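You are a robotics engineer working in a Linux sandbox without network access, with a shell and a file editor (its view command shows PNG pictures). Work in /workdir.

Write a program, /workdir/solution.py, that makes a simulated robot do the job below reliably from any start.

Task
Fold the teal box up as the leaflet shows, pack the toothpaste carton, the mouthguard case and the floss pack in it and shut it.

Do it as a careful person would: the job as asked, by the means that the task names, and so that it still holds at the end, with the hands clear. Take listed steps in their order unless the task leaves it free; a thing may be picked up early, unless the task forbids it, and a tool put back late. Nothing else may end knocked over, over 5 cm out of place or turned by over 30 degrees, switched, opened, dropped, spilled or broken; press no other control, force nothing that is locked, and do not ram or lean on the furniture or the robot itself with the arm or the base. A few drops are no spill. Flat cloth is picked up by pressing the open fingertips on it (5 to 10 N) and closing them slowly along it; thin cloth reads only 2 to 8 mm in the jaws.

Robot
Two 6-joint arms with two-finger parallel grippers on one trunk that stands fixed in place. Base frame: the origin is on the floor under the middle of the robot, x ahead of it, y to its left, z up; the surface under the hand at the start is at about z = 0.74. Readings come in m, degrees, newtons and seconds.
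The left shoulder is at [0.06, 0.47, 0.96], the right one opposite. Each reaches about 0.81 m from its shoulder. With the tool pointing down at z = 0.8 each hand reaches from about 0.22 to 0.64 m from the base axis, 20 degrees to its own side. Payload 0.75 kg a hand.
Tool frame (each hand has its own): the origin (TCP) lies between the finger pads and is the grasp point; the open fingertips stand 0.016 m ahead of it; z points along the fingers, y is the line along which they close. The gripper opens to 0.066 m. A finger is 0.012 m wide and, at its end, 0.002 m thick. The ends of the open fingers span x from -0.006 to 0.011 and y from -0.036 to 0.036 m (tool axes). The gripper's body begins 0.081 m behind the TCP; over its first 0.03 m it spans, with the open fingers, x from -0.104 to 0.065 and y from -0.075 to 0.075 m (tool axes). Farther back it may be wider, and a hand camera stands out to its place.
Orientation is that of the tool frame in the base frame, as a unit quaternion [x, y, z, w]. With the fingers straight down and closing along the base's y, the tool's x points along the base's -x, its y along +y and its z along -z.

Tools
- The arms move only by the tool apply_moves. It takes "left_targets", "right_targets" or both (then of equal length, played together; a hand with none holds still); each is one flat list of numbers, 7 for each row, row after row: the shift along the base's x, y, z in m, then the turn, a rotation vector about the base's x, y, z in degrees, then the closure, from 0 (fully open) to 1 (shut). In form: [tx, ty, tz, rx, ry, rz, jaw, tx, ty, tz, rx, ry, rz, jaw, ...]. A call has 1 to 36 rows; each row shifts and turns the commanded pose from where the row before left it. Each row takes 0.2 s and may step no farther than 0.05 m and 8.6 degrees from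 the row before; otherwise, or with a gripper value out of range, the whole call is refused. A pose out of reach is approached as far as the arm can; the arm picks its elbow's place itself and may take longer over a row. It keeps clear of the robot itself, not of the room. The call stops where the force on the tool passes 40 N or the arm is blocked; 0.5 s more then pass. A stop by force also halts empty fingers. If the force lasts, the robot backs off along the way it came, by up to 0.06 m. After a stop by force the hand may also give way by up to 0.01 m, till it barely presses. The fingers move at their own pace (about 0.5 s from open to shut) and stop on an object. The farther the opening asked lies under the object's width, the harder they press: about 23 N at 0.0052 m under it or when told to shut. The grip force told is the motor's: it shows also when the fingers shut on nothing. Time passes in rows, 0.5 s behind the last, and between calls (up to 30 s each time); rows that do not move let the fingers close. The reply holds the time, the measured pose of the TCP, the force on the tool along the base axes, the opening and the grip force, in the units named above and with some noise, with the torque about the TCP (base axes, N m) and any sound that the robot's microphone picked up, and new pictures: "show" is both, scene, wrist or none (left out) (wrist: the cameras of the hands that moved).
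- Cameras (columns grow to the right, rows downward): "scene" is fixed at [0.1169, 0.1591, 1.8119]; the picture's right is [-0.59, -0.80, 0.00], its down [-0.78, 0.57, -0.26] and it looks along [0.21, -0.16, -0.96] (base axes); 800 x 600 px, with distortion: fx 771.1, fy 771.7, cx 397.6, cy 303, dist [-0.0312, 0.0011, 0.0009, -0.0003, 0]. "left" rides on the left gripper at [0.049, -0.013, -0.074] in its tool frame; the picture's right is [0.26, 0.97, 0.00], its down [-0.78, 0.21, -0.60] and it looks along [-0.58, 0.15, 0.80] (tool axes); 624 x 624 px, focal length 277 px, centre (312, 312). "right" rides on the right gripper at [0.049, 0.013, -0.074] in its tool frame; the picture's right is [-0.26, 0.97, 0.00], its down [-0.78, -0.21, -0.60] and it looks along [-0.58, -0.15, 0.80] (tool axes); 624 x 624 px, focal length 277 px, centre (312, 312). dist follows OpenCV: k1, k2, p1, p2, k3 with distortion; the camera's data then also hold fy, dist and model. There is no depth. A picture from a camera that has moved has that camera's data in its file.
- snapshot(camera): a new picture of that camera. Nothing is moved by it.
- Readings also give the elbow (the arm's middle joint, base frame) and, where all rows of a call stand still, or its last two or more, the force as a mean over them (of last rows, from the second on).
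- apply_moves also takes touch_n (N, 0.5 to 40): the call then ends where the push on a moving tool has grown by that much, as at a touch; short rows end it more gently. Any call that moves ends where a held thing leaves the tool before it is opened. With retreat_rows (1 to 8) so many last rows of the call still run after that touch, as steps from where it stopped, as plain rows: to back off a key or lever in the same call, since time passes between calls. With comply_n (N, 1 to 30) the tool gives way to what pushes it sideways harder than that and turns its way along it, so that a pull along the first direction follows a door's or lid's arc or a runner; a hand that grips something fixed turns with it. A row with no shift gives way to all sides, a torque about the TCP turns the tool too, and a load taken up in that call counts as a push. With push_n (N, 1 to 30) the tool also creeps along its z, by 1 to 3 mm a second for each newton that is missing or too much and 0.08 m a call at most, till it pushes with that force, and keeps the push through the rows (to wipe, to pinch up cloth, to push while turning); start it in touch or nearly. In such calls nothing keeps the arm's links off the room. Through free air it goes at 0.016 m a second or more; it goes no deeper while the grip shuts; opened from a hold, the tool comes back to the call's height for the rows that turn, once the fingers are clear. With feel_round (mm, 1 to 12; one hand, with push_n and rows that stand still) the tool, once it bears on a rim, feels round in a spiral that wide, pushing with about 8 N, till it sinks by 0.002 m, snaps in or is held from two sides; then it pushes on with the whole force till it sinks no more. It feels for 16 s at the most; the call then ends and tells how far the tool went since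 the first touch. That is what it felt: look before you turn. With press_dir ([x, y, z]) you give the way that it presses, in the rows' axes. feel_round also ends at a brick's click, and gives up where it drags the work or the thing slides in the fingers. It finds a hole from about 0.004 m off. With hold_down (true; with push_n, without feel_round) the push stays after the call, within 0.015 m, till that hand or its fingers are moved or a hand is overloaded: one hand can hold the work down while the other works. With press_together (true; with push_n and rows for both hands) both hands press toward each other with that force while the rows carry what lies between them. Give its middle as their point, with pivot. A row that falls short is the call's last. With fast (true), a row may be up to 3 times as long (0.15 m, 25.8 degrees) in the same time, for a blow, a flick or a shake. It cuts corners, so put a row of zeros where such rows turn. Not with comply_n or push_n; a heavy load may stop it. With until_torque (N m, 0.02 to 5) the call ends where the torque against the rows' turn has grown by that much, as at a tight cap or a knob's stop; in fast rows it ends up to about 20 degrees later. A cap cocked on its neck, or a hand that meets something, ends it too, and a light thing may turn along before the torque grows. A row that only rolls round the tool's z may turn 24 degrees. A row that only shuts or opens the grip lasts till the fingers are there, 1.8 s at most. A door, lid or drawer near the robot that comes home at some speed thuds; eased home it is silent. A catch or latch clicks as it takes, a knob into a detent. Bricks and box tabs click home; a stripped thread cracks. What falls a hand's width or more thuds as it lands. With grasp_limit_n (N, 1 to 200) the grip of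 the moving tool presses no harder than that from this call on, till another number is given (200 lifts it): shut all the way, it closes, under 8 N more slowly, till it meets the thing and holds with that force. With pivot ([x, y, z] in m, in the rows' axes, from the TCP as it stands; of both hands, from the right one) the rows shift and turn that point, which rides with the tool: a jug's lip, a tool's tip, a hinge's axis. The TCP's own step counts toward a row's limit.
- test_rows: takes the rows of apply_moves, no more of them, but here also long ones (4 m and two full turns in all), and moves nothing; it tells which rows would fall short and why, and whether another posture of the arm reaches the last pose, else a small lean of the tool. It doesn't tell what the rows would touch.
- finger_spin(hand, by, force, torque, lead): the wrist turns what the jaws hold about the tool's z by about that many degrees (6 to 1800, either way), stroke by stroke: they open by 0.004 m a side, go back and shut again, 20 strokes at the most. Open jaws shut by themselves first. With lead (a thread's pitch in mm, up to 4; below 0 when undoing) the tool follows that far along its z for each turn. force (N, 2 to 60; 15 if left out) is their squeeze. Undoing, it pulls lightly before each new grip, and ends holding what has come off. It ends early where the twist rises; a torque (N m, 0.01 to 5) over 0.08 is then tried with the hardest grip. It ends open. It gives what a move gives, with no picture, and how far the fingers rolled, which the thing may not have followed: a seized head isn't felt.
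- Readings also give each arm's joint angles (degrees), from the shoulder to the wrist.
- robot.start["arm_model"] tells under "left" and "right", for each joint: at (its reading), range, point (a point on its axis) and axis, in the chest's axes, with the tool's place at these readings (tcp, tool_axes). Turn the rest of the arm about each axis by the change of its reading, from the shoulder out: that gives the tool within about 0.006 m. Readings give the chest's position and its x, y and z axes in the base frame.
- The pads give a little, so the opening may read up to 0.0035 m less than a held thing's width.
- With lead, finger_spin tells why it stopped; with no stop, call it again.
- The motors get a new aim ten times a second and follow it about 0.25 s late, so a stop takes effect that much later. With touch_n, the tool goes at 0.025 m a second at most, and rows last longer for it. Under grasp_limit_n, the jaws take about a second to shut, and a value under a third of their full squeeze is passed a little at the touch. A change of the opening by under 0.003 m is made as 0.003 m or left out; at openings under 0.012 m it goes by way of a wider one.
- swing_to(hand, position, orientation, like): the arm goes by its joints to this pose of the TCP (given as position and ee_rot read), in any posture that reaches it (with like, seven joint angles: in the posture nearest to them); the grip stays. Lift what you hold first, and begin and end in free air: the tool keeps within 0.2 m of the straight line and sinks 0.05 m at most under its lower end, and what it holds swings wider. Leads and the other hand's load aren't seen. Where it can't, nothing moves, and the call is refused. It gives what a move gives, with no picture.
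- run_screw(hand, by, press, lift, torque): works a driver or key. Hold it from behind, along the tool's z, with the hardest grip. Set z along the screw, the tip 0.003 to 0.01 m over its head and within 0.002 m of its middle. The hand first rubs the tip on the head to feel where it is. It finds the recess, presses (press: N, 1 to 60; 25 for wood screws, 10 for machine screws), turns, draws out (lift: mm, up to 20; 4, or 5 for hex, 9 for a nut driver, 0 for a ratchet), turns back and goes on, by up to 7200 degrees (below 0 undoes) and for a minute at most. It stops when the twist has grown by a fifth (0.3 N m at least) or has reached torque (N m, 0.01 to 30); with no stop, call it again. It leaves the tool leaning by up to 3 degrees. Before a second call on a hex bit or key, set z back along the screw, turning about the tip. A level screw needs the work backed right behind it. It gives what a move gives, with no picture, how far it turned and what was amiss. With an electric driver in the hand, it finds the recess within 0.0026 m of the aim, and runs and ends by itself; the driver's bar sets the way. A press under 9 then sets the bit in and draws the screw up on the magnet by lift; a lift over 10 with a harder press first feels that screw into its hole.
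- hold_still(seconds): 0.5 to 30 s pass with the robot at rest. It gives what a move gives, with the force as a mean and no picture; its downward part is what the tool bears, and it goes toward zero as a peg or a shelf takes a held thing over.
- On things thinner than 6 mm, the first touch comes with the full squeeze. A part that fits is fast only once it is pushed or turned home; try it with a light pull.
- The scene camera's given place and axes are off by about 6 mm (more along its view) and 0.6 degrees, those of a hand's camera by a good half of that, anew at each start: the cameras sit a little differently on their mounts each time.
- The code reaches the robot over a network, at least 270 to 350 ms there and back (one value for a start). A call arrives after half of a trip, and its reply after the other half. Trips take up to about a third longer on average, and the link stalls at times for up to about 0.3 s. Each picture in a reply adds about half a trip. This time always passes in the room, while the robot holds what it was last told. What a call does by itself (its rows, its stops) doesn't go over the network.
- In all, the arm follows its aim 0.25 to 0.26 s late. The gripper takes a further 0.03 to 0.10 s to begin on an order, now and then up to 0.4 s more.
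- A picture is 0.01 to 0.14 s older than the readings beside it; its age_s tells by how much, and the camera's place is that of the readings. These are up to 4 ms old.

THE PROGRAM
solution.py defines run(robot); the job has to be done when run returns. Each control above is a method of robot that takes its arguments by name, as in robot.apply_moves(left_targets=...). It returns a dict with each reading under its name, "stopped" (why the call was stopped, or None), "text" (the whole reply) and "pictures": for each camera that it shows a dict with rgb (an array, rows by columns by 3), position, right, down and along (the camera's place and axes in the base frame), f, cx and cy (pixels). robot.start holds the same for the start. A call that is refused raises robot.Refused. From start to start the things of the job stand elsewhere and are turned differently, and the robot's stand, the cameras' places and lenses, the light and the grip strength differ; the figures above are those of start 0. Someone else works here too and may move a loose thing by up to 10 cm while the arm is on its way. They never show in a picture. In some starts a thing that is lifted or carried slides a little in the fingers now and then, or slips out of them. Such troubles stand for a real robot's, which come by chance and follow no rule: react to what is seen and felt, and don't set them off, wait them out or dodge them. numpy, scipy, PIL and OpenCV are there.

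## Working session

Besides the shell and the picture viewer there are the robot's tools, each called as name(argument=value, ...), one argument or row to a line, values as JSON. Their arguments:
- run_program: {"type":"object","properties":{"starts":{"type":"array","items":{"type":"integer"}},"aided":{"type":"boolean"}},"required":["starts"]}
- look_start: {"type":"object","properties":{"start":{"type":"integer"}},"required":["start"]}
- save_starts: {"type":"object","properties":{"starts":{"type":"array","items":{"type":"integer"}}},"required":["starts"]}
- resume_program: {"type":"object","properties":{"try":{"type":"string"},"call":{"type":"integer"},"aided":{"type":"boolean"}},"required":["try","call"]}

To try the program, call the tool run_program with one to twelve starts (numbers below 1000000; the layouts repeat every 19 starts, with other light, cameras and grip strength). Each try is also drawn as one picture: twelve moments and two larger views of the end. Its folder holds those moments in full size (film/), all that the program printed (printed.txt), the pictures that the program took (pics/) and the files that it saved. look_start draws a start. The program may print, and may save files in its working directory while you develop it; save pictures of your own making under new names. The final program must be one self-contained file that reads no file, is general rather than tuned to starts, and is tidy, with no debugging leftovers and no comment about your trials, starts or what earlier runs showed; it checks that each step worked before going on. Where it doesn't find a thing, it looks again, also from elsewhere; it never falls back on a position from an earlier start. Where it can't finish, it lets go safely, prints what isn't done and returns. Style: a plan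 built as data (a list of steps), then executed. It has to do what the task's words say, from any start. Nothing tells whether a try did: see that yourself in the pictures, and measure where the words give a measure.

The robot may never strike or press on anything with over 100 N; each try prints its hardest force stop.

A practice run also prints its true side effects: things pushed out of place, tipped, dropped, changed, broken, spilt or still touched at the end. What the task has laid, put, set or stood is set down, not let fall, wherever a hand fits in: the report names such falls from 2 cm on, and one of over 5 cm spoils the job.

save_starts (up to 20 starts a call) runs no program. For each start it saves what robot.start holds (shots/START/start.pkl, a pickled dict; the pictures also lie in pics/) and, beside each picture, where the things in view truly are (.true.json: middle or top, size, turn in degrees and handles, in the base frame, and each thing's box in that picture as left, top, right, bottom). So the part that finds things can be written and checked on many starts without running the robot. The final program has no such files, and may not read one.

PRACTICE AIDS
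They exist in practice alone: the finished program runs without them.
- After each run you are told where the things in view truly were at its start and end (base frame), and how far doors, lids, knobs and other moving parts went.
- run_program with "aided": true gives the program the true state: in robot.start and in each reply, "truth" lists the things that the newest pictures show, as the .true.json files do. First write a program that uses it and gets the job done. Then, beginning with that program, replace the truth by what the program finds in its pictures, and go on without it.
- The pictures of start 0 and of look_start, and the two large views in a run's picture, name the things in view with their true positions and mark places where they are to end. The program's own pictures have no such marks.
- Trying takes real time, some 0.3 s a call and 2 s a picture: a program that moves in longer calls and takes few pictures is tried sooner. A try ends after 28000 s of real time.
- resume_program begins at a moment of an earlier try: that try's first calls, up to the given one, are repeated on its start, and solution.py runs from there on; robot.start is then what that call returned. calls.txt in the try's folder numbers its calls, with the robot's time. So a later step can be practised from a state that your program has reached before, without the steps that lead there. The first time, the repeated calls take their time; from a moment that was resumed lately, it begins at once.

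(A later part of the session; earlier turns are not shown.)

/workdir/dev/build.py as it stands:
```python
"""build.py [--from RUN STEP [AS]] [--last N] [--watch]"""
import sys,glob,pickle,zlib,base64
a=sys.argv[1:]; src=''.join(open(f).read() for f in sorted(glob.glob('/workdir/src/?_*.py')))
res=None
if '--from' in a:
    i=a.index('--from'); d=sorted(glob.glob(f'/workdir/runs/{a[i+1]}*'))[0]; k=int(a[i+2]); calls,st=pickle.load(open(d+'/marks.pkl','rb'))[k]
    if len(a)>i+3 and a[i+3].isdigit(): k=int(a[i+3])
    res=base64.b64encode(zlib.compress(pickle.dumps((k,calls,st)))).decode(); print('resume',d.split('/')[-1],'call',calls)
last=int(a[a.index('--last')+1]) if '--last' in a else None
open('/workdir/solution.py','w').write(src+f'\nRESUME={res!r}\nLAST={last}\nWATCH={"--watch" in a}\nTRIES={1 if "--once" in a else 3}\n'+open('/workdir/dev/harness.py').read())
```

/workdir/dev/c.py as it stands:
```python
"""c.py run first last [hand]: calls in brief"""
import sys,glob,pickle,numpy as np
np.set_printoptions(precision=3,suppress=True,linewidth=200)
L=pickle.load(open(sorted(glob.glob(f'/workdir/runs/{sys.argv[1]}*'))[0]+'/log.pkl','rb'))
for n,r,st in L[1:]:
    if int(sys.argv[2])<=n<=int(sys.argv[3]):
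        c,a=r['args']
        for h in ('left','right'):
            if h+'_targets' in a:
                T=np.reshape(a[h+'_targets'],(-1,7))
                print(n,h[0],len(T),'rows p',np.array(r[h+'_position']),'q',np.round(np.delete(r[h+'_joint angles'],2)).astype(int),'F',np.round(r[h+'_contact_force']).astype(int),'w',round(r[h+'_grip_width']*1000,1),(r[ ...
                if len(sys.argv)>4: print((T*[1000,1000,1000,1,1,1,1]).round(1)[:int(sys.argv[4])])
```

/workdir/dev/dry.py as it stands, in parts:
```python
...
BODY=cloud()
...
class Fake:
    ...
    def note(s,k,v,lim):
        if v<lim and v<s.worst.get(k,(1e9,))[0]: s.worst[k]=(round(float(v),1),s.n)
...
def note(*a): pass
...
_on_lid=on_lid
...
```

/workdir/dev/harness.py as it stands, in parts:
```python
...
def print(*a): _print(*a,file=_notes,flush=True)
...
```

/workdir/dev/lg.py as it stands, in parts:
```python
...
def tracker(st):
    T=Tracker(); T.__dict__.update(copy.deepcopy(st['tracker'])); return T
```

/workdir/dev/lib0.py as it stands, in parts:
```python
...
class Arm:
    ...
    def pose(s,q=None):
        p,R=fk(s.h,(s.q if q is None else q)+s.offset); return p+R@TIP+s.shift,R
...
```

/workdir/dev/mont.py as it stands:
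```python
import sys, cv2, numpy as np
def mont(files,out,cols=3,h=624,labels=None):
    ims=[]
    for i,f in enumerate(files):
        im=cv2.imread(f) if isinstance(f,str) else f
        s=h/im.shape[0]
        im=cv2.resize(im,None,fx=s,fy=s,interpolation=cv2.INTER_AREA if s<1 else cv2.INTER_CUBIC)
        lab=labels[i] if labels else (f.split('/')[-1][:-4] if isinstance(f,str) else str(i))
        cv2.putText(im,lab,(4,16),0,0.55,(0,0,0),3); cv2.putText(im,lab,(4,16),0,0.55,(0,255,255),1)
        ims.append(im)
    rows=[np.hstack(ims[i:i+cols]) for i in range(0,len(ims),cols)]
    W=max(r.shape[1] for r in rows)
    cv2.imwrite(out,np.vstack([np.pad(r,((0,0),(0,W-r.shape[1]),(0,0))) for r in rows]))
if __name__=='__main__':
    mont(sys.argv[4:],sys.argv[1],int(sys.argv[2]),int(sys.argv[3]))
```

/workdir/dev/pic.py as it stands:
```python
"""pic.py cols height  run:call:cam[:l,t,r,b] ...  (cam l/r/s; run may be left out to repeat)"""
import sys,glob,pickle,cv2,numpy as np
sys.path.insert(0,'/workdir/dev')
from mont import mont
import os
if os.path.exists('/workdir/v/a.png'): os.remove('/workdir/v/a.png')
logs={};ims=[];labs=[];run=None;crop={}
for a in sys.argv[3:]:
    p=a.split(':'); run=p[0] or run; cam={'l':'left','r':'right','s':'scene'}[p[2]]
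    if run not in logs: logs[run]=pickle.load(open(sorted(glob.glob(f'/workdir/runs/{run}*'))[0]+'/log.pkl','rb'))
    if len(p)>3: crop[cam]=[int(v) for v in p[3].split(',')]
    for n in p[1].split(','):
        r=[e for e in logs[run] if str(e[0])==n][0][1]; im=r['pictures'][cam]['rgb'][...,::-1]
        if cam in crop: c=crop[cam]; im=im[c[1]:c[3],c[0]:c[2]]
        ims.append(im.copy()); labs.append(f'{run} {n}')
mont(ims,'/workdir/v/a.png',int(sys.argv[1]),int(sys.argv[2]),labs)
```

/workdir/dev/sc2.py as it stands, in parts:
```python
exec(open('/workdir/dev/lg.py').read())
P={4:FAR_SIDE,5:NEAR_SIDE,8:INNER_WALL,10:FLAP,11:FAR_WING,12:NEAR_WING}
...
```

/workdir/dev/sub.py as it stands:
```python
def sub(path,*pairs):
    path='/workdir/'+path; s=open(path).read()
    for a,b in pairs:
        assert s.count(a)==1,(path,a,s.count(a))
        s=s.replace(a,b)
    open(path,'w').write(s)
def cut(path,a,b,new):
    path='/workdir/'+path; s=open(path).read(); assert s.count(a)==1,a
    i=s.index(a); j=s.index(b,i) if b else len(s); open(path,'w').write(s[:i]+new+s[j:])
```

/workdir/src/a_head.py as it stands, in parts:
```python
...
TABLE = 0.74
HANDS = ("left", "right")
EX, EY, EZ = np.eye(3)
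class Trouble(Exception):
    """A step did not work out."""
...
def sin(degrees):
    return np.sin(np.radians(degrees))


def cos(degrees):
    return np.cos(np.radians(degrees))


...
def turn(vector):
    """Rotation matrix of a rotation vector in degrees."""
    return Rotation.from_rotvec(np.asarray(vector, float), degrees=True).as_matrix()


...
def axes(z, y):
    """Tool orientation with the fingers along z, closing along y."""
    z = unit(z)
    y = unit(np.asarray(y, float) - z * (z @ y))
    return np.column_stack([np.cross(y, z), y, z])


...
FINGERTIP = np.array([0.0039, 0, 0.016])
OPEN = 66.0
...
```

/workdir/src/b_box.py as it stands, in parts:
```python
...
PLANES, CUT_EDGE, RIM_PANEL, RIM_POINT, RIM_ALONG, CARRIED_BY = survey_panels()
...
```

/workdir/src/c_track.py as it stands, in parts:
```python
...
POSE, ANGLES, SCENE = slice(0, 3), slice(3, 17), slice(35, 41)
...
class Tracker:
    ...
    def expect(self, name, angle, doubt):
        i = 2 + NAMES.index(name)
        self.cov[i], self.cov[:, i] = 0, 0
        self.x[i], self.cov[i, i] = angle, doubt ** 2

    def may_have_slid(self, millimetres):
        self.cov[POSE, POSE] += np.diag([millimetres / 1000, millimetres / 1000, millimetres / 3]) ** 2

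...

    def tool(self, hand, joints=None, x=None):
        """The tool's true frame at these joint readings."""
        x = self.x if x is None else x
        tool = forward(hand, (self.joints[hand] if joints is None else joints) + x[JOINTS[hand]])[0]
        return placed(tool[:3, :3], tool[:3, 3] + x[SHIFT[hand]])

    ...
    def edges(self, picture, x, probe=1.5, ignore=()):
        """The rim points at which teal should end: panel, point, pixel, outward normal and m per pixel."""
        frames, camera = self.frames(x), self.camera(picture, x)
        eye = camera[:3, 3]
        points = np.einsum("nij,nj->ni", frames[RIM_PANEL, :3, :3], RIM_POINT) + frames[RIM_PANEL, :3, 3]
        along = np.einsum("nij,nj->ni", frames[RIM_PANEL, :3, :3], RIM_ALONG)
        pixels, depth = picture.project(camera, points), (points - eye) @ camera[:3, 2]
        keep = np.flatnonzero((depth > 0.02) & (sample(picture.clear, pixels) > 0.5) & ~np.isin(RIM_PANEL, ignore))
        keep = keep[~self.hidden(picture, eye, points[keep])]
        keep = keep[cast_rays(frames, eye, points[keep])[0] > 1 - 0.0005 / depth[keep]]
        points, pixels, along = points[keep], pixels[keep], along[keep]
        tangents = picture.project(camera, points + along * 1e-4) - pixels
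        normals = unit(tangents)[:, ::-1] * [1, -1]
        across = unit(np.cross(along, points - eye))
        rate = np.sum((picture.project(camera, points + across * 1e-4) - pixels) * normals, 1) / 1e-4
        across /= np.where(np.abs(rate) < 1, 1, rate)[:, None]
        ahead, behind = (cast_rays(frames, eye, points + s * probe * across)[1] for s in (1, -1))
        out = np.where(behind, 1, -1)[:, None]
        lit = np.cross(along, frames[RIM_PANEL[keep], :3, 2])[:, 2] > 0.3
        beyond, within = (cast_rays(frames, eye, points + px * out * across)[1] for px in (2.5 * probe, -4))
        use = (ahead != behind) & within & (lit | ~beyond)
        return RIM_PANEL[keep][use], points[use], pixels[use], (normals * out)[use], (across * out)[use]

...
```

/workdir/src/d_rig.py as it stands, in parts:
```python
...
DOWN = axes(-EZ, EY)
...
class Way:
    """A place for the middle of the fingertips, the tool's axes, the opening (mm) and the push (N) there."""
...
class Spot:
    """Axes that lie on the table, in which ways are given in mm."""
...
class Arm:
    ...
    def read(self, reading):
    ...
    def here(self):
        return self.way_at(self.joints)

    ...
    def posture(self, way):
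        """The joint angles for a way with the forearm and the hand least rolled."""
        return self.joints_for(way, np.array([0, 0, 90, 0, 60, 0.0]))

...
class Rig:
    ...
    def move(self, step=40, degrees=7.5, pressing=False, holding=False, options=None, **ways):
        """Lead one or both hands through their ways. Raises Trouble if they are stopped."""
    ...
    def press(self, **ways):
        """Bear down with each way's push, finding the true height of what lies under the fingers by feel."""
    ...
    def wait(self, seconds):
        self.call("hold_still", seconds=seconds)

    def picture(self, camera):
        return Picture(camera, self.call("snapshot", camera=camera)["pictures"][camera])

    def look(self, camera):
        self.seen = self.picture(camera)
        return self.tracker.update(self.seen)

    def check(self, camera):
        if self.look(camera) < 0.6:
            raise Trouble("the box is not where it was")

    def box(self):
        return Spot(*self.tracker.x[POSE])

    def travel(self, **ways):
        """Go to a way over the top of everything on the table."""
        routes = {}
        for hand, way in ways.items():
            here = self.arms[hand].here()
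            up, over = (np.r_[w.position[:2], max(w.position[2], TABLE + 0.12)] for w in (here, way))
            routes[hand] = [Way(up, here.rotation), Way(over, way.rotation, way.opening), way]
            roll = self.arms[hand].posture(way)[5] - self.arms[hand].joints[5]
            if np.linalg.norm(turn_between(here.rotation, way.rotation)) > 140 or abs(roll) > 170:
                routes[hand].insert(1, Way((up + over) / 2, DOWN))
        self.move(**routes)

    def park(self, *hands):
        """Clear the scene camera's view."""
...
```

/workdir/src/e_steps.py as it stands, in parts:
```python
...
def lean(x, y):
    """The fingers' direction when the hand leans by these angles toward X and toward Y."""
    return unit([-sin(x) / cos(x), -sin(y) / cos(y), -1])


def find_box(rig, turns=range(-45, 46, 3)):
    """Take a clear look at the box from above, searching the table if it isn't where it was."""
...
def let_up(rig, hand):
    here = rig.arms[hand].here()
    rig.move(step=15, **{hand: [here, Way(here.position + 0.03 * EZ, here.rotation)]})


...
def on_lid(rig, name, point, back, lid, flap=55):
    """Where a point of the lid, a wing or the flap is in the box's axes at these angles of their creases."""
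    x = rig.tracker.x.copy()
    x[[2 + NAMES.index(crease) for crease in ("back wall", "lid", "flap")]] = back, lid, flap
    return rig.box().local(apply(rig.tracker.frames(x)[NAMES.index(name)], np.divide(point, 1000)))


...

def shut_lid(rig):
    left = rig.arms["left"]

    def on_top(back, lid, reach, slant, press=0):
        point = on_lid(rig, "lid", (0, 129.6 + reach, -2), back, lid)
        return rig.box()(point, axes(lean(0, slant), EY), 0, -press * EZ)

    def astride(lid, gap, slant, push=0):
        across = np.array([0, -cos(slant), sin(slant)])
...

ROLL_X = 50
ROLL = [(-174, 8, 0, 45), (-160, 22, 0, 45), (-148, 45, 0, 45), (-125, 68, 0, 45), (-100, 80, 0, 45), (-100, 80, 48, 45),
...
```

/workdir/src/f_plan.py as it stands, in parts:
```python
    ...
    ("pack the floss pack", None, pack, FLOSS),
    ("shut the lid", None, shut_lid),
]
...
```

```bash
cd /workdir && python3 dev/c.py 052_start95 793 818; python3 dev/pic.py 4 380 052_start95:806,809,812,813:s:200,60,640,440 :806,809,812,813:r  2>&1 | tail -3
```

```text
793 r 9 rows p [ 0.348 -0.101  0.852] q [ 38  22 116  77  36 -24] F [3 2 6] w 0.0 
795 r 3 rows p [ 0.345 -0.099  0.811] q [ 38  28 117  86  35 -35] F [2 1 5] w 0.0 
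796 r 2 rows p [ 0.344 -0.099  0.804] q [ 38  30 117  89  36 -38] F [-8 -7 22] w 0.0 
797 l 17 rows p [0.352 0.306 0.838] q [  1  18 135  74  56 -57] F [3 2 6] w 0.0 
798 l 2 rows p [0.355 0.237 0.818] q [ 14  24 133  89  51 -61] F [-8  2  6] w 0.0 
799 l 10 rows p [0.353 0.184 0.889] q [ 23  13 129  84  48 -40] F [ -1   2 -10] w 0.0 
800 l 8 rows p [0.352 0.119 0.922] q [ 34  12 119  76  42 -22] F [-10   8   2] w 0.0 
801 l 6 rows p [0.354 0.088 0.876] q [ 38  21 116  85  38 -29] F [-8  9  4] w 0.0 
802 l 4 rows p [0.355 0.073 0.842] q [ 40  27 114  92  36 -36] F [-7  9  5] w 0.0 
803 l 2 rows p [0.359 0.062 0.837] q [ 41  29 111  89  34 -32] F [-8 13  7] w 0.0 
804 l 1 rows p [0.358 0.055 0.835] q [ 42  29 109  80  32 -22] F [-8 14  4] w 0.0 
805 l 2 rows p [0.357 0.041 0.837] q [ 45  30 105  70  31 -10] F [-8 13  5] w 0.0 
806 l 2 rows p [0.356 0.035 0.835] q [ 47  30 100  50  32  10] F [-9 13  4] w 0.0 
807 l 8 rows p [0.354 0.059 0.822] q [ 45  30 104  54  31   4] F [ 10 -10  -3] w 63.1 
808 l 3 rows p [0.358 0.056 0.816] q [ 42  32 110  91  33 -35] F [ 2 -3  6] w 63.1 
809 l 2 rows p [0.357 0.054 0.817] q [ 42  32 110  90  33 -33] F [-1  4 -8] w 55.2 
810 r 2 rows p [ 0.345 -0.099  0.803] q [ 38  30 117  89  36 -38] F [-6 -4 30] w 0.0 
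812 r 18 rows p [ 0.347 -0.092  0.907] q [ 39  16 113  64  39  -8] F [-10 -11   9] w 0.0 
813 r 3 rows p [ 0.347 -0.09   0.907] q [ 39  16 114  68  38 -11] F [-1 -2 31] w 0.0 
814 l 1 rows p [0.358 0.049 0.824] q [ 42  31 109  91  33 -34] F [ 1 -1 -5] w 55.2 
815 l 1 rows p [0.359 0.049 0.825] q [ 42  31 109  92  33 -35] F [ 5 -2 -6] w 65.8 
816 l 6 rows p [0.354 0.103 0.866] q [ 36  21 118  82  37 -28] F [ 9 -8 -8] w 66.0 
817 l 16 rows p [0.267 0.539 1.047] q [ -21  -26  118    2   90 -111] F [ 2  0 -8] w 66.0 
817 r 16 rows p [ 0.276 -0.497  1.038] q [ -7 -28 121   0  86 -94] F [12  0  3] w 0.0 
    r=[e for e in logs[run] if str(e[0])==n][0][1]; im=r['pictures'][cam]['rgb'][...,::-1]
                                                       ~~~~~~~~~~~~~^^^^^
KeyError: 'right'
```

```bash
cd /workdir && python3 dev/pic.py 3 420 052_start95:806,809,812,813:s:200,60,640,440 :812,813:r  2>&1 | tail -3
```

```text
(no output)
```

View /workdir/v/a.png

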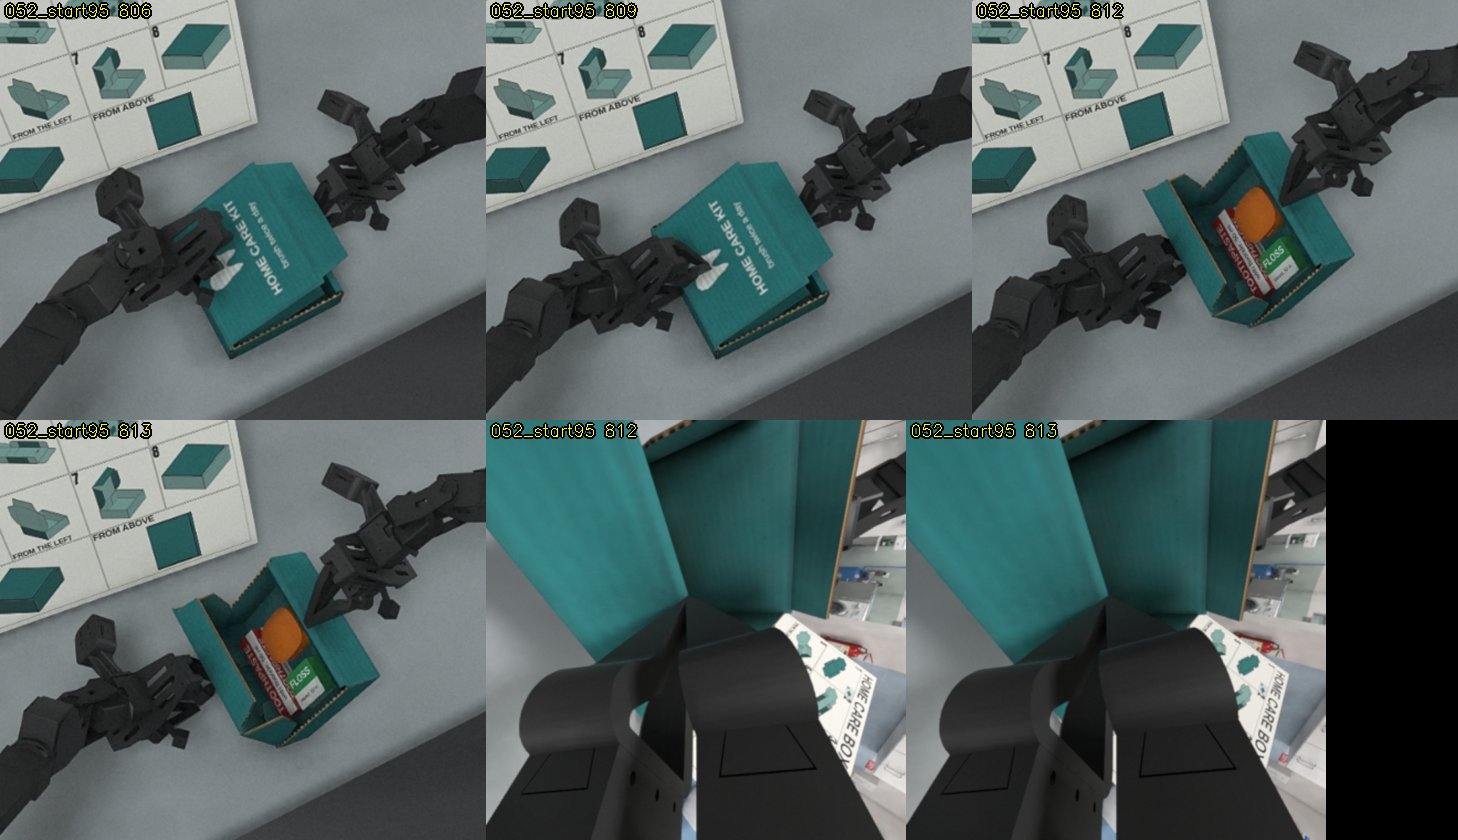

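```bash
cd /workdir && python3 dev/pic.py 3 420 052_start95:794,812,813:r:200,200,400,380 052_start104:982,983,984:s:200,60,640,440 2>&1 | tail -3; python3 dev/c.py 052_start104 968 992
```

```text
968 r 9 rows p [ 0.36  -0.101  0.861] q [ 36  22 116  80  38 -26] F [2 2 5] w 0.0 
970 r 3 rows p [ 0.361 -0.1    0.822] q [ 36  28 115  87  37 -35] F [-10  -6   6] w 0.0 
971 r 2 rows p [ 0.36  -0.101  0.814] q [ 36  30 116  90  38 -38] F [ 3  4 15] w 0.0 
972 r 1 rows p [ 0.36  -0.101  0.814] q [ 36  30 116  90  38 -38] F [-1  1 18] w 0.0 
973 l 17 rows p [0.33  0.302 0.833] q [  3  18 135  67  56 -56] F [1 1 5] w 0.0 
974 l 2 rows p [0.337 0.231 0.809] q [ 16  25 132  83  51 -61] F [-9  4  7] w 0.0 
975 l 10 rows p [0.332 0.176 0.882] q [ 26  12 128  77  47 -39] F [-1  2 -8] w 0.0 
976 l 8 rows p [0.334 0.113 0.914] q [ 37  12 119  69  41 -20] F [-9  8  0] w 0.0 
977 l 6 rows p [0.332 0.08  0.87 ] q [ 41  21 116  78  37 -28] F [-7 10  4] w 0.0 
978 l 4 rows p [0.336 0.067 0.838] q [ 42  27 114  85  35 -34] F [-8 12  7] w 0.0 
979 l 2 rows p [0.337 0.054 0.833] q [ 44  28 111  82  34 -30] F [-8 13  5] w 0.0 
980 l 1 rows p [0.337 0.046 0.833] q [ 46  28 108  74  31 -21] F [-7 14  4] w 0.0 
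981 l 2 rows p [0.338 0.033 0.836] q [ 48  29 104  63  30  -9] F [-7 13  5] w 0.0 
982 l 2 rows p [0.339 0.027 0.834] q [50 30 99 43 32 13] F [-10  14   3] w 0.0 
983 l 8 rows p [0.34  0.05  0.829] q [ 48  28 104  48  30   5] F [ 6 -6  1] w 62.8 
984 l 3 rows p [0.339 0.046 0.83 ] q [ 44  30 110  84  33 -32] F [-6 16 30] w 61.7 
985 l 1 rows p [0.339 0.045 0.833] q [ 45  29 110  84  32 -32] F [ 6  0 -6] w 62.9 
986 l 1 rows p [0.34  0.044 0.834] q [ 45  29 110  84  32 -32] F [ 7  0 -5] w 66.0 
987 l 6 rows p [0.335 0.097 0.871] q [ 39  19 118  76  36 -28] F [ 9 -9 -7] w 65.9 
988 r 2 rows p [ 0.361 -0.103  0.814] q [ 36  30 116  91  38 -40] F [2 2 1] w 0.0 
989 r 1 rows p [ 0.361 -0.103  0.814] q [ 36  30 116  91  38 -40] F [1 1 3] w 0.0 
990 r 6 rows p [ 0.361 -0.152  0.864] q [ 29  19 122  80  43 -32] F [11  9 -9] w 0.0 
991 l 16 rows p [0.267 0.549 1.045] q [ -17  -26  118   -4   89 -109] F [ 2 -2 -7] w 65.9 
991 r 16 rows p [ 0.272 -0.484  1.052] q [ -7 -27 118   3  91 -96] F [ 1  2 -8] w 0.0 
```

View /workdir/v/a.png

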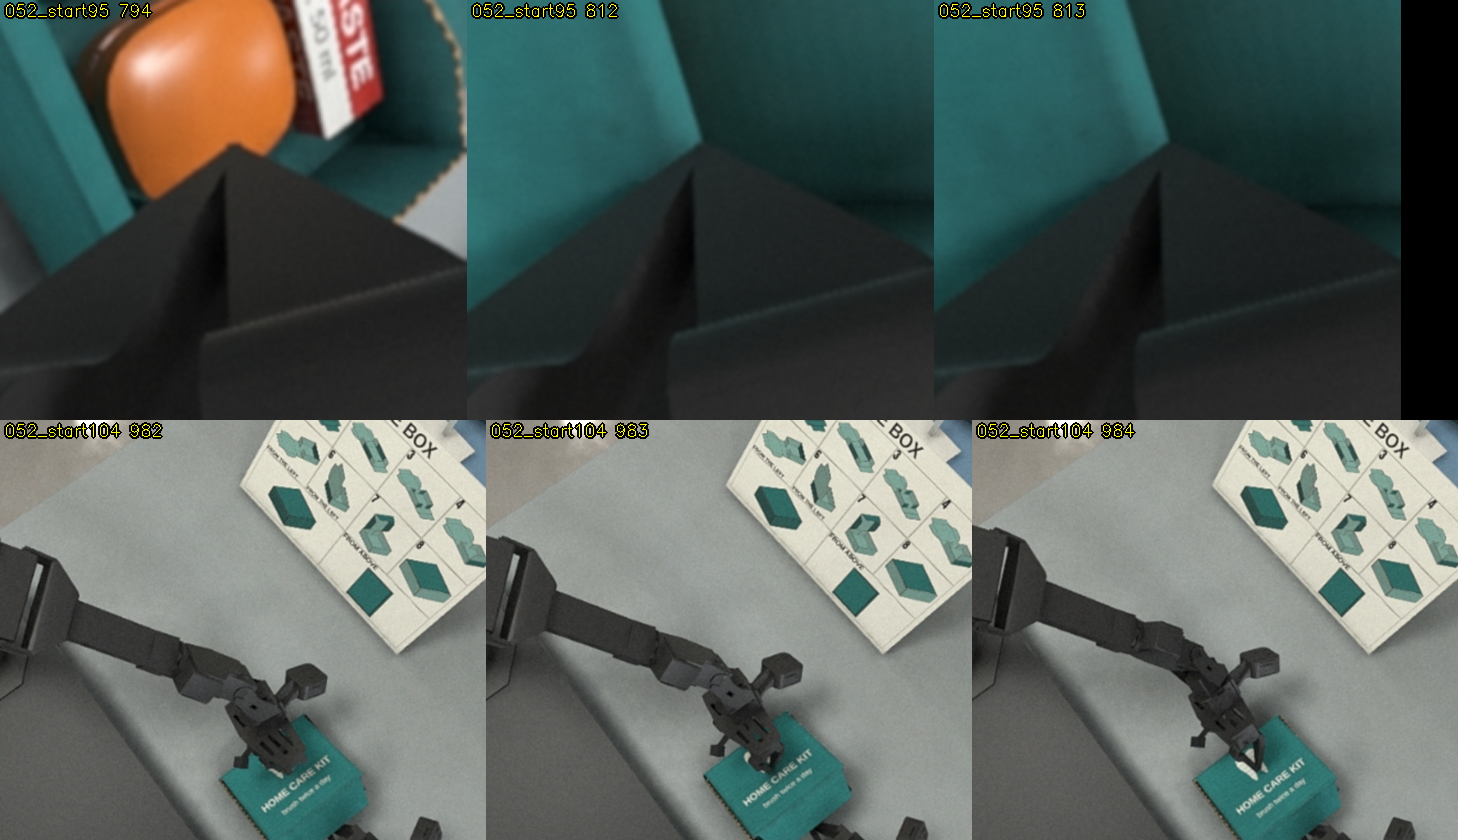

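```bash
cd /workdir && cat > /tmp/e.py <<'EOF'
import sys; sys.path.insert(0,'/workdir/dev')
from sub import *
cut('src/e_steps.py','def shut_lid(rig):','ROLL_X = 50','''def push_box(rig, y):
    """Push the open box over to where the left hand can reach its front."""
    def way(spot, gap):
        return spot((0, -82 - gap, 20), axes(lean(0, -35), -EX), OPEN)

    find_box(rig)
    start, end = rig.box(), Spot(rig.box().pose[0], y, 0)
    if start.pose[1] < y - 0.02:
        rig.travel(right=way(start, 35))
        rig.move(step=10, right=[way(start, 0), way(end, 0), way(end, 35)])
        rig.tracker.x[POSE] = end.pose
        rig.tracker.may_have_slid(15)
        find_box(rig)
    if rig.box().pose[1] < y - 0.02:
        raise Trouble("the box does not slide to its place")


LID_X = -35


def shut_lid(rig):
    def pin(y, z, press=0):
        return rig.box()((62, y, z + 2), axes(lean(0, -55), EY), 0, -press * EZ)

    def on_top(back, lid, reach, slant, gap=0, press=0):
        across = np.array([0, -cos(slant), sin(slant)])
        point = on_lid(rig, "lid", (LID_X, 129.6 + reach, -2), back, lid) + across * gap / 2
        return rig.box()(point, axes(lean(0, slant), EY), gap, -press * EZ)

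    def tuck(lid, flap, depth):
        span = (on_lid(rig, "flap", (0, 273.1 + depth, -1.5), 87, lid, flap) - on_lid(rig, "lid", (0, 129.6 + 95, -2), 87, lid))
        way = on_top(87, lid, 95, np.degrees(np.arctan2(span[2], -span[1])), np.linalg.norm(span))
        way.push = 2 * EY
        return way

    def push(way):
        rig.move(step=10, degrees=5, pressing=True, options={"show": "both"}, left=[way])
        rig.picture("right")
        lag = (way.position - rig.arms["left"].here().position) * 1000
        note(rig, f"lag={lag.round()} w={rig.arms['left'].width:.0f}/{way.opening:.0f}")
        if np.linalg.norm(lag) > 16:
            raise Trouble("the lid jams")

    rig.travel(left=rig.box()((LID_X, -20, 120), DOWN, 0))
    rig.check("left")
    start = on_top(20, 0, 122, 52)
    rig.travel(left=Way(start.position + [0, 0.07, 0.02], start.rotation, 0), right=pin(-130, 90))
    rig.look("right")
    rig.move(step=15, right=[pin(-80, 70)])
    rig.look("right")
    rig.move(step=8, right=[pin(-73, 62)])
    rig.press(right=pin(-73, 56, 12))
    rig.move(left=[start])
    for place in ((45, 8, 122, 52), (62, 18, 122, 50), (75, 16, 70, 50), (85, 16, 35, 50), (92, 20, 30, 48), (92, 32, 35, 45),
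                  (91, 45, 42, 42), (90, 55, 50, 40), (88, 57, 95, 42, OPEN)):
        push(on_top(*place))
    for place in ((59, 50, 24), (61, 72, 32), (64, 92, 30), (68, 104, 28), (73, 107, 26), (77, 107, 24), (81, 106, 20)):
        push(tuck(*place))
    push(on_top(87, 82, 95, 15, OPEN))
    push(on_top(87, 86, 100, 15, 30))
    rig.move(step=15, right=[pin(-73, 57), pin(-90, 70), pin(-130, 90)])
    push(on_top(87, 92, 105, 10, 0))
    push(on_top(87, 93, 105, 10, 0, 6))
    let_up(rig, "left")
    for _ in range(3):
        rig.picture("right")
        note(rig, "up")
        rig.wait(10)
    rig.tracker.expect("back wall", 87, 2)
    rig.tracker.expect("lid", 90, 5)
    rig.tracker.expect("flap", 87, 3)
    rig.park(*HANDS)
    rig.look("scene")
    note(rig, "end")


''')
sub('src/f_plan.py',('    ("shut the lid"','    ("push the box within the left hand\'s reach", None, push_box, 0.1),\n    ("shut the lid"'))
sub('src/d_rig.py',('''            up, over = (np.r_[w.position[:2], max(w.position[2], TABLE + 0.12)] for w in (here, way))
''','''            height = max(TABLE + 0.12, (self.tracker.rim()[:, 2].max() + 0.04) * (hand == "left"))
            up, over = (np.r_[w.position[:2], max(w.position[2], height)] for w in (here, way))
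'''))
sub('src/c_track.py',('''    def tool(self, hand, joints=None''','''    def rim(self, x=None):
        frames = self.frames(x)
        return np.einsum("nij,nj->ni", frames[RIM_PANEL, :3, :3], RIM_POINT) + frames[RIM_PANEL, :3, 3]

    def tool(self, hand, joints=None'''),
('''        points = np.einsum("nij,nj->ni", frames[RIM_PANEL, :3, :3], RIM_POINT) + frames[RIM_PANEL, :3, 3]
        along''','''        points = self.rim(x)
        along'''),)
EOF
python3 /tmp/e.py; cat dev/dry.py | head -60
```

```text
"""kinematic dry run: perfect robot, no pictures; reports limits and clearances"""
import sys,glob,itertools
for f in sorted(glob.glob('/workdir/src/?_*.py')): exec(open(f).read())
np.set_printoptions(precision=3, suppress=True, linewidth=200)
BOXES=[(-35,35,-75,75,-111,-78),(-30,30,-38,38,-150,-111),(-125,-30,-25,25,-150,-85),(30,67,-28,28,-105,-72),(-35,35,-35,35,-235,-150)]
def cloud():
    P=[]
    for b in BOXES:
        g=np.array(list(itertools.product(*[np.linspace(b[2*i],b[2*i+1],max(2,int((b[2*i+1]-b[2*i])/12)+1)) for i in range(3)])))
        P.append(g[np.any([(g[:,i]==b[2*i])|(g[:,i]==b[2*i+1]) for i in range(3)],0)])
    return np.vstack(P)/1000
BODY=cloud()
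from scipy.spatial import cKDTree
class Fake:
    class Refused(Exception): pass
    def __init__(s):
        s.q={'left':np.array([-51.8,16.3,78.8,0,85.5,-51.8]),'right':np.array([29,16.6,81.3,0,82.8,28.9])}; s.w={h:0.066 for h in HANDS}; s.t=0; s.worst={}; s.start=s.rep(); s.tag=''
    def rep(s):
        r={"truth":None,"heard":"click","stopped":None,'text':'','time_s':s.t}
        for h in HANDS:
            r[h+'_joint angles']=np.insert(s.q[h]*JOINT_SIGN[h],2,0); r[h+'_position']=forward(h,s.q[h])[0][:3,3]; r[h+'_grip_width']=max(s.w[h],s.least); r[h+'_contact_force']=[0,0,0]; r[h+'_finger_force']=10
        return r
    def note(s,k,v,lim):
        if v<lim and v<s.worst.get(k,(1e9,))[0]: s.worst[k]=(round(float(v),1),s.n)
    n=0; hold=None; lid=None; least=0.003
    def apply_moves(s,left_targets=None,right_targets=None,**kw):
        T={h:np.reshape(v,(-1,7)) for h,v in zip(HANDS,(left_targets,right_targets)) if v is not None}; s.n+=1
        for i in range(len(next(iter(T.values())))):
            s.t+=0.2
            for h in T:
                f=nudged(forward(h,s.q[h])[0],T[h][i,:6]); q=inverse(h,f,s.q[h]); s.note(h[0]+' jump',-np.abs(q-s.q[h]).max(),-20); s.q[h]=q; pinch=kw.get('grasp_limit_n') in (8,12) and T[h][i,6]<1; s.w[h]=s.w[h] if pinch or (s.hold==T[h][i,6]) else 0.066*(1-T[h][i,6]); s.hold=T[h][i,6] if pinch or s.hold==T[h][i,6] else None
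                for j in range(6): s.note(f'{h[0]} q{j+1}',min(q[j]-JOINT_LOW[j],JOINT_HIGH[j]-q[j]),4)
                s.note(h[0]+' sing',abs(q[4]),12)
            P={h:apply(forward(h,s.q[h])[0],BODY) for h in HANDS}
            s.note('hands',cKDTree(P['left']).query(P['right'])[0].min()*1000,40)
            A={h:np.linspace(*forward(h,s.q[h])[2][[2,3]],12) for h in HANDS}
            s.note('forearm',min(cKDTree(P[a]).query(A[b])[0].min() for a,b in (HANDS,HANDS[::-1]))*1000-40,40)
            x=s.rig.tracker.x.copy()
            if s.lid is not None: x[[12,13,16]]=s.lid
            F=s.rig.tracker.frames(x); last=i==len(next(iter(T.values())))-1
            for h in T:
                p=P[h]; s.note(h[0]+' table',(p[:,2].min()-TABLE)*1000,15)
                s.note(h[0]+' plate',np.maximum(p[:,0]-0.18,p[:,2]-0.833).min()*1000,15)
                s.note(h[0]+' leaflet',((0.51-p[:,0])*cos(31)+(p[:,2]-TABLE)*sin(31)).min()*1000,15)
                for k in range(1,15):
                    if (F[k][2,2]<0.95 or F[k][2,3]>TABLE+0.01) and (k<10 or last or s.lid is None):
                        l=(p-F[k][:3,3])@F[k][:3,:3]; s.note(f'{h[0]} {NAMES[k]}',(l@PLANES[k,:,:3].T-PLANES[k,:,3]).max(1).min()*1000,10)
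        s.t+=0.85
        if kw.get('grasp_limit_n')==14 and right_targets and right_targets[-1]==1: s.w['right']=0.009
        return s.rep()
    def hold_still(s,seconds): s.t+=seconds; return s.rep()
STIFFNESS=STIFFNESS*1e6; DEAD_BAND=DEAD_BAND*0; SAG=SAG*0
def look(rig,cam):
    for n in NAMES[1:]: rig.tracker.expect(n,rig.tracker.angle(n),1)
    return 1
Rig.look=look; Rig.picture=lambda *a: None
def find_box(rig,*a,**k): rig.park(*HANDS); look(rig,0)
def note(*a): pass
Rig.bear=lambda *a: None
def truth_of(a): return None,{}
```

```bash
cd /workdir && sed -n 60,120p dev/dry.py
```

```text
def truth_of(a): return None,{}
def measure(rig,name,*a):
    rig.park(*HANDS); rig.tracker.expect(name,90,1); return 40 if name=='back wall' else 120
Rig.press=lambda s,**w: s.move(step=4,pressing=True,**{h:[v] for h,v in w.items()})
_on_lid=on_lid
def on_lid(rig,name,point,back,lid,flap=55):
    fake.lid=(back,lid,flap); return _on_lid(rig,name,point,back,lid,flap)
def note_thing(*a): pass
START={'toothpaste carton':(0.43,-0.11,1),'mouthguard case':(0.39,-0.28,-67),'floss pack':(0.48,-0.01,-10)}
def sight(rig,camera,thing):
    rig.places.setdefault(thing.name,np.array(START[thing.name],float)); fake.least=thing.size[1]/1000; return True
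_hold=hold_down
def hold_down(*a,**k):
    fake.least=0.003; return _hold(*a,**k)
fake=Fake(); rig=Rig(fake); fake.rig=rig; rig.tracker.x[POSE]=0.35,0.2,-20
def go(steps,quiet=0):
    for i,(_,place,f,*a) in enumerate(steps):
        fake.worst={}; fake.n=0; fake.lid=None; fake.least=0.003
        if place: slide_box(rig,place)
        if f is get_ready: rig.park(*HANDS)
        else: f(rig,*a)
        if i>=quiet: print(i,f.__name__,getattr(a[0],'name','') if a else '',f't={fake.t:.0f}',fake.worst)
if __name__=='__main__': go(PLAN,int(sys.argv[1]) if len(sys.argv)>1 else 0)
```

```bash
cd /workdir && time python3 dev/dry.py 13
```

```text
13 raise_back_wall  t=885 {'hands': (27.5, 17), 'forearm': (36.1, 17), 'l flap': (6.5, 17)}
14 pack toothpaste carton t=907 {'r leaflet': (-29.4, 6)}
15 pack mouthguard case t=933 {}
16 pack floss pack t=958 {}
17 push_box  t=975 {'r front wall': (1.3, 3), 'r wall top': (-0.2, 3), 'r inner wall': (1.7, 3)}
18 shut_lid  t=1059 {'hands': (11.3, 22)}
real	0m9.000s
user	0m9.068s
sys	0m0.048s
```

```bash
cd /workdir && cat > /tmp/h.py <<'EOF'
import sys; sys.argv=['x']; __name__='m'
exec(open('/workdir/dev/dry.py').read())
rig.tracker.x[POSE]=0.335,0.1,0; box=rig.box()
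def body(w): return w.position+(BODY-FINGERTIP)@w.rotation.T
def left(X,lid,flap,d):
    B=_on_lid(rig,"lid",(X,129.6+95,-2),87,lid); A=_on_lid(rig,"flap",(X,273.1+d,-1.5),87,lid,flap); s=np.degrees(np.arctan2((A-B)[2],-(A-B)[1]))
    return box((A+B)/2,axes(lean(0,s),EY)),s,np.linalg.norm(A-B)
for X,XR,sl,y in ((-35,62,55,EY),(-45,68,55,EY),(-45,68,62,EY),(-45,72,48,-EX),(45,-68,58,EY),(45,-72,48,-EX)):
    R=box((XR,-73,58),axes(lean(0,-sl),y)); P=body(R); out=[]
    for pl in ((61,72,32),(68,104,28),(73,107,26),(81,106,20)):
        w,s,g=left(X,*pl); d,i=cKDTree(P).query(body(w)); out.append((round(s),round(g),round(d.min()*1000)))
    print(X,XR,sl,y,out,'table',round((P[:,2].min()-TABLE)*1000),rig.arms['right'].posture(R).round(),rig.arms['left'].posture(w).round())
EOF
python3 /tmp/h.py
```

```text
-35 62 55 [0. 1. 0.] [(4, 68, 41), (-9, 52, 27), (-13, 50, 23), (-14, 49, 11)] table 50 [ 43.  45.  90.  88.  37. -29.] [-62.  42.  72.   7.  78. -64.]
-45 68 55 [0. 1. 0.] [(4, 68, 53), (-9, 52, 37), (-13, 50, 25), (-14, 49, 15)] table 50 [ 43.  45.  88.  87.  37. -28.] [-63.  41.  73.   6.  78. -65.]
-45 68 62 [0. 1. 0.] [(4, 68, 61), (-9, 52, 43), (-13, 50, 37), (-14, 49, 23)] table 36 [ 41.  47.  90. 100.  42. -41.] [-63.  41.  73.   6.  78. -65.]
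-45 72 48 [-1. -0. -0.] [(4, 68, 11), (-9, 52, 1), (-13, 50, 4), (-14, 49, 1)] table 70 [  44.   44.   85.   70.   34. -100.] [-63.  41.  73.   6.  78. -65.]
45 -68 58 [0. 1. 0.] [(4, 68, 57), (-9, 52, 41), (-13, 50, 31), (-14, 49, 17)] table 44 [ 56.  36. 113. 125.  35. -60.] [-55.  52.  53.   8.  86. -56.]
45 -72 48 [-1. -0. -0.] [(4, 68, 30), (-9, 52, 18), (-13, 50, 11), (-14, 49, 11)] table 70 [ 59.  32. 110. -77. -23.  54.] [-55.  52.  53.   8.  86. -56.]
```

```bash
cd /workdir && cat > /tmp/e.py <<'EOF'
import sys; sys.path.insert(0,'/workdir/dev')
from sub import *
sub('src/e_steps.py',('LID_X = -35','LID_X = -45'),('(62, y, z + 2), axes(lean(0, -55), EY)','(68, y + 1, z + 2), axes(lean(0, -61), EY)'))
EOF
python3 /tmp/e.py; python3 dev/dry.py 17; python3 dev/build.py --from 052_start95 17 --once
```

```text
17 push_box  t=975 {'r front wall': (1.3, 3), 'r wall top': (-0.2, 3), 'r inner wall': (1.7, 3)}
18 shut_lid  t=1059 {'hands': (21.5, 22)}
resume 052_start95 call 792
```

resume_program(
  try="052_start95",
  call=792,
  aided=true,
)

```text
start 95: the program ran to its end; ended at 1685 s after 66 calls; force stops 0; side effects: none; picture: runs/053_start95/film.png
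truly, at the start (base frame, m): teal box middle [0.332, 0.114, 0.741], turned -10.0 degrees; toothpaste carton middle [0.253, -0.136, 0.753], turned -16.0 degrees; teal box inside top [0.332, 0.116, 0.743], turned -10.0 degrees; mouthguard case middle [0.487, -0.256, 0.752], turned 124.0 degrees; floss pack middle [0.434, -0.159, 0.75], turned -126.0 degrees; teal box front wall middle [0.313, 0.013, 0.741], turned to -0.0 degrees (shut 90.0, open 0.0); teal box right side middle [0.443, 0.094, 0.741], turned to -0.0 degrees (shut 90.0, open 0.0); teal box back wall middle [0.35, 0.216, 0.741], turned to -0.0 degrees (shut 90.0, open 0.0); teal box left side middle [0.22, 0.134, 0.741], turned to -0.0 degrees (shut 90.0, open 0.0); teal box wall top middle [0.308, -0.017, 0.741], turned to -0.0 degrees (shut 90.0, open 0.0); teal box right front ear middle [0.425, -0.007, 0.741], turned to -0.0 degrees (shut 90.0, open 0.0); teal box left front ear middle [0.202, 0.034, 0.741], turned to -0.0 degrees (shut 90.0, open 0.0); teal box right back ear middle [0.461, 0.195, 0.741], turned to 0.0 degrees (shut 90.0, open 0.0); teal box inner wall middle [0.303, -0.046, 0.741], turned to -0.0 degrees (shut 90.0, open 0.0); teal box left back ear middle [0.239, 0.235, 0.741], turned to 0.0 degrees (shut 90.0, open 0.0); teal box lid middle [0.368, 0.312, 0.741], turned to 0.0 degrees (shut 90.0, open 0.0)
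truly, at the end (base frame, m): teal box middle [0.32, 0.043, 0.741], turned 31.0 degrees; toothpaste carton middle [0.299, 0.078, 0.756], turned 29.0 degrees; teal box inside top [0.319, 0.044, 0.743], turned 31.0 degrees; mouthguard case middle [0.348, 0.042, 0.755], turned -61.0 degrees; floss pack middle [0.292, 0.009, 0.753], turned -58.0 degrees; teal box right lid wing middle [0.354, 0.145, 0.85], turned to 90.2 degrees (shut 90.0, open 0.0)
truly, parts that move: teal box front wall turns from 90 (shut) to 0 (open) degrees: -0 at the start, -3.2 to 91.2 on the way, 89.5 at the end; teal box right side turns from 90 (shut) to 0 (open) degrees: -0 at the start, -0 to 144.6 on the way, 89.6 at the end; teal box back wall turns from 90 (shut) to 0 (open) degrees: -0 at the start, -2.6 to 90.5 on the way, 83.1 at the end; teal box left side turns from 90 (shut) to 0 (open) degrees: -0 at the start, -0 to 144.9 on the way, 89.6 at the end; teal box wall top turns from 90 (shut) to 0 (open) degrees: -0 at the start, -0.2 to 93.5 on the way, 92.5 at the end; teal box right front ear turns from 90 (shut) to 0 (open) degrees: -0 at the start, -17 to 151.1 on the way, 89.6 at the end; teal box left front ear turns from 90 (shut) to 0 (open) degrees: -0 at the start, -18.3 to 151.8 on the way, 90.1 at the end; teal box right back ear turns from 90 (shut) to 0 (open) degrees: 0 at the start, -17.2 to 161.2 on the way, 89.3 at the end
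```

```bash
cd /workdir; ls runs | tail -3; sed -E 's/ +/ /g' runs/053_start95/notes.txt | cut -c1-170
```

```text
052_start95
052_start99
053_start95
== 17 push the box within the left hand's reach call 792 t=1549.6
 794 see scene 0.98 d[-0.2 -1.3 -0.4] nw=89 flap=52(54)
 798 see scene 0.97 d[ 1.1 -0.4 -0.1] ns=90 fs=90 nfe=90 ffe=90 nbe=90 fbe=90 front=90 top=92(90) inner=87(90) back=26 nw=89 fw=91 flap=52(54)
== 18 shut the lid call 798 t=None
 800 see left 0.85 d[ 1.1 -0.4 -0.1] ns=90 fs=90 nfe=90 ffe=90 nbe=90 fbe=90 front=90 top=92(90) inner=87(90) back=26 nw=89 fw=91 flap=52(54)
 802 see right 0.98 d[ 1.1 -0.4 -0.1] ns=90 fs=90 nfe=90 ffe=90 nbe=90 fbe=90 front=90 top=92(90) inner=87(90) back=26 nw=89 fw=91 flap=52(54)
 804 see right 0.98 d[ 1.1 -0.4 -0.1] ns=90 fs=90 nfe=90 ffe=90 nbe=90 fbe=90 front=90 top=92(90) inner=87(90) back=26 nw=89 fw=91 flap=52(54)
 810 lag=[ 1. -1. -1.] w=0/0 [0.342 0.096 0. 0. ] ns=90 fs=90 nfe=90 ffe=90 nbe=90 fbe=90 front=90 top=92 inner=87 back=50 lid=2 nw=89 fw=91 flap=52
 812 lag=[ 1. -1. 1.] w=0/0 [0.342 0.096 0. 0. ] lid=5
 814 lag=[ 1. -2. 2.] w=0/0 [0.342 0.096 0. 0. ] back=80
 816 lag=[ 1. -1. 2.] w=0/0 [0.342 0.096 0. 0. ] back=88
 818 lag=[ 1. -2. 3.] w=0/0 [0.338 0.091 4. 0. ] back=90
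 820 lag=[-1. -2. 0.] w=0/0 [0.334 0.084 9. 0. ]
 822 lag=[ 0. -3. 1.] w=0/0 [ 0.329 0.076 14. 0. ] lid=8
 824 lag=[ 1. -2. 2.] w=0/0 [ 0.325 0.066 20. 0. ] lid=9
 826 lag=[-0. -1. 2.] w=66/66 [ 0.321 0.045 31. 0. ] lid=33
 828 lag=[-1. -2. 1.] w=66/68 [ 0.321 0.045 31. 0. ] lid=46
 830 lag=[-1. -3. -0.] w=66/68 [ 0.321 0.045 31. 0. ] lid=55
 832 lag=[-1. -2. -1.] w=58/59 [ 0.321 0.045 31. 0. ] lid=60
 834 lag=[-1. -1. -4.] w=52/52 [ 0.321 0.045 31. 0. ] back=85 lid=70 flap=30
 836 lag=[-3. 1. -4.] w=52/50 [ 0.321 0.045 31. 0. ] lid=76 flap=-2
 838 lag=[-3. 1. -5.] w=49/50 [ 0.321 0.045 31. 0. ] lid=80 flap=-20
 840 lag=[-4. 0. -5.] w=49/49 [ 0.321 0.045 31. 0. ] back=87 lid=83 flap=-36
 842 lag=[-2. -1. 1.] w=66/66 [ 0.321 0.045 31. 0. ] lid=71 flap=-5
 844 lag=[-1. 1. -1.] w=30/30 [ 0.321 0.045 31. 0. ] lid=76
 847 lag=[-1. 2. -1.] w=0/0 lid=88
 849 lag=[-0. 1. 1.] w=0/0 lid=92
 851 up [ 0.319 0.043 31. 0. ] back=84 lid=66
 853 up [ 0.319 0.043 31. 0. ]
 855 up [ 0.319 0.043 31. 0. ] lid=63
 858 see scene 0.14 d[ 23.1 52.6 -31.1] lid=63(90) flap=-5(87)
 858 end [ 0.32 0.043 31. 0. ]
== 19 END call 858 [ 0.343 0.096 -0.08 ]
```

```bash
cd /workdir && cat > /tmp/h.py <<'EOF'
import sys; sys.argv=['x']; __name__='m'
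exec(open('/workdir/dev/dry.py').read())
rig.tracker.x[POSE]=0.335,0.1,0; box=rig.box()
def body(w): return w.position+(BODY-FINGERTIP)@w.rotation.T
def left(X,lx,lid,flap,d):
    B=_on_lid(rig,"lid",(X,129.6+95,-2),87,lid); A=_on_lid(rig,"flap",(X,273.1+d,-1.5),87,lid,flap); s=np.degrees(np.arctan2((A-B)[2],-(A-B)[1]))
    return box((A+B)/2,turn(EX*-s)@turn(EY*lx)@DOWN),s,np.linalg.norm(A-B)
for X,lx,XR,az in ((-45,0,68,0),(-30,-15,40,0),(-30,-20,30,0),(-30,-20,30,15),(-20,-20,25,25),(-20,-25,20,20),(-15,-25,15,30),(-10,-30,10,30),(0,-30,0,30),(-20,-15,20,35)):
    R=box((XR,-73,58),turn(EZ*az)@axes(lean(0,-61),EY)); P=body(R); out=[]
    for pl in ((61,72,32),(68,104,28),(73,107,26),(81,106,20)):
        w,s,g=left(X,lx,*pl); d,i=cKDTree(P).query(body(w)); out.append(round(d.min()*1000))
    print(X,lx,XR,az,out,'leaf',round(((0.51-P[:,0])*cos(31)+(P[:,2]-TABLE)*sin(31)).min()*1000),rig.arms['right'].posture(R).round(),rig.arms['left'].posture(w).round(),'minx',body(w)[:,0].min().round(3))
EOF
python3 /tmp/h.py;  python3 dev/pic.py 3 400 053_start95:804,817,823:r
```

```text
-45 0 68 0 [60, 43, 36, 22] leaf 25 [ 42.  47.  90.  98.  41. -39.] [-63.  41.  73.   6.  78. -65.] minx 0.227
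-30 -15 40 0 [55, 28, 26, 23] leaf 49 [ 44.  44.  96. 104.  40. -45.] [-67.  39.  80.  21.  70. -74.] minx 0.21
-30 -20 30 0 [55, 27, 25, 22] leaf 58 [ 45.  43.  98. 106.  40. -47.] [-69.  38.  83.  26.  67. -78.] minx 0.19
-30 -20 30 15 [64, 39, 38, 32] leaf 39 [ 41.  49.  86.  85.  52. -36.] [-69.  38.  83.  26.  67. -78.] minx 0.19
-20 -20 25 25 [62, 34, 32, 30] leaf 32 [ 40.  52.  77.  75.  61. -32.] [-68.  38.  82.  26.  67. -77.] minx 0.2
-20 -25 20 20 [61, 33, 31, 33] leaf 43 [ 41.  50.  84.  81.  56. -35.] [-70.  38.  84.  31.  65. -82.] minx 0.181
-15 -25 15 30 [61, 33, 31, 32] leaf 34 [ 41.  54.  74.  72.  65. -31.] [-69.  38.  84.  31.  65. -81.] minx 0.186
-10 -30 10 30 [60, 32, 30, 33] leaf 38 [ 41.  53.  76.  73.  64. -32.] [-70.  38.  86.  37.  64. -86.] minx 0.173
0 -30 0 30 [51, 15, 10, 15] leaf 47 [ 42.  52.  78.  74.  63. -33.] [-69.  38.  85.  37.  64. -85.] minx 0.183
-20 -15 20 35 [59, 30, 28, 18] leaf 25 [ 40.  57.  67.  68.  70. -29.] [-66.  39.  79.  21.  70. -73.] minx 0.22Traceback (most recent call last):
  File "/workdir/dev/pic.py", line 13, in <module>
    r=[e for e in logs[run] if str(e[0])==n][0][1]; im=r['pictures'][cam]['rgb'][...,::-1]
                                                       ~~~~~~~~~~~~~^^^^^
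KeyError: 'right'
```

View /workdir/v/a.png

```text
The path /workdir/v/a.png does not exist. Please provide a valid path.
```

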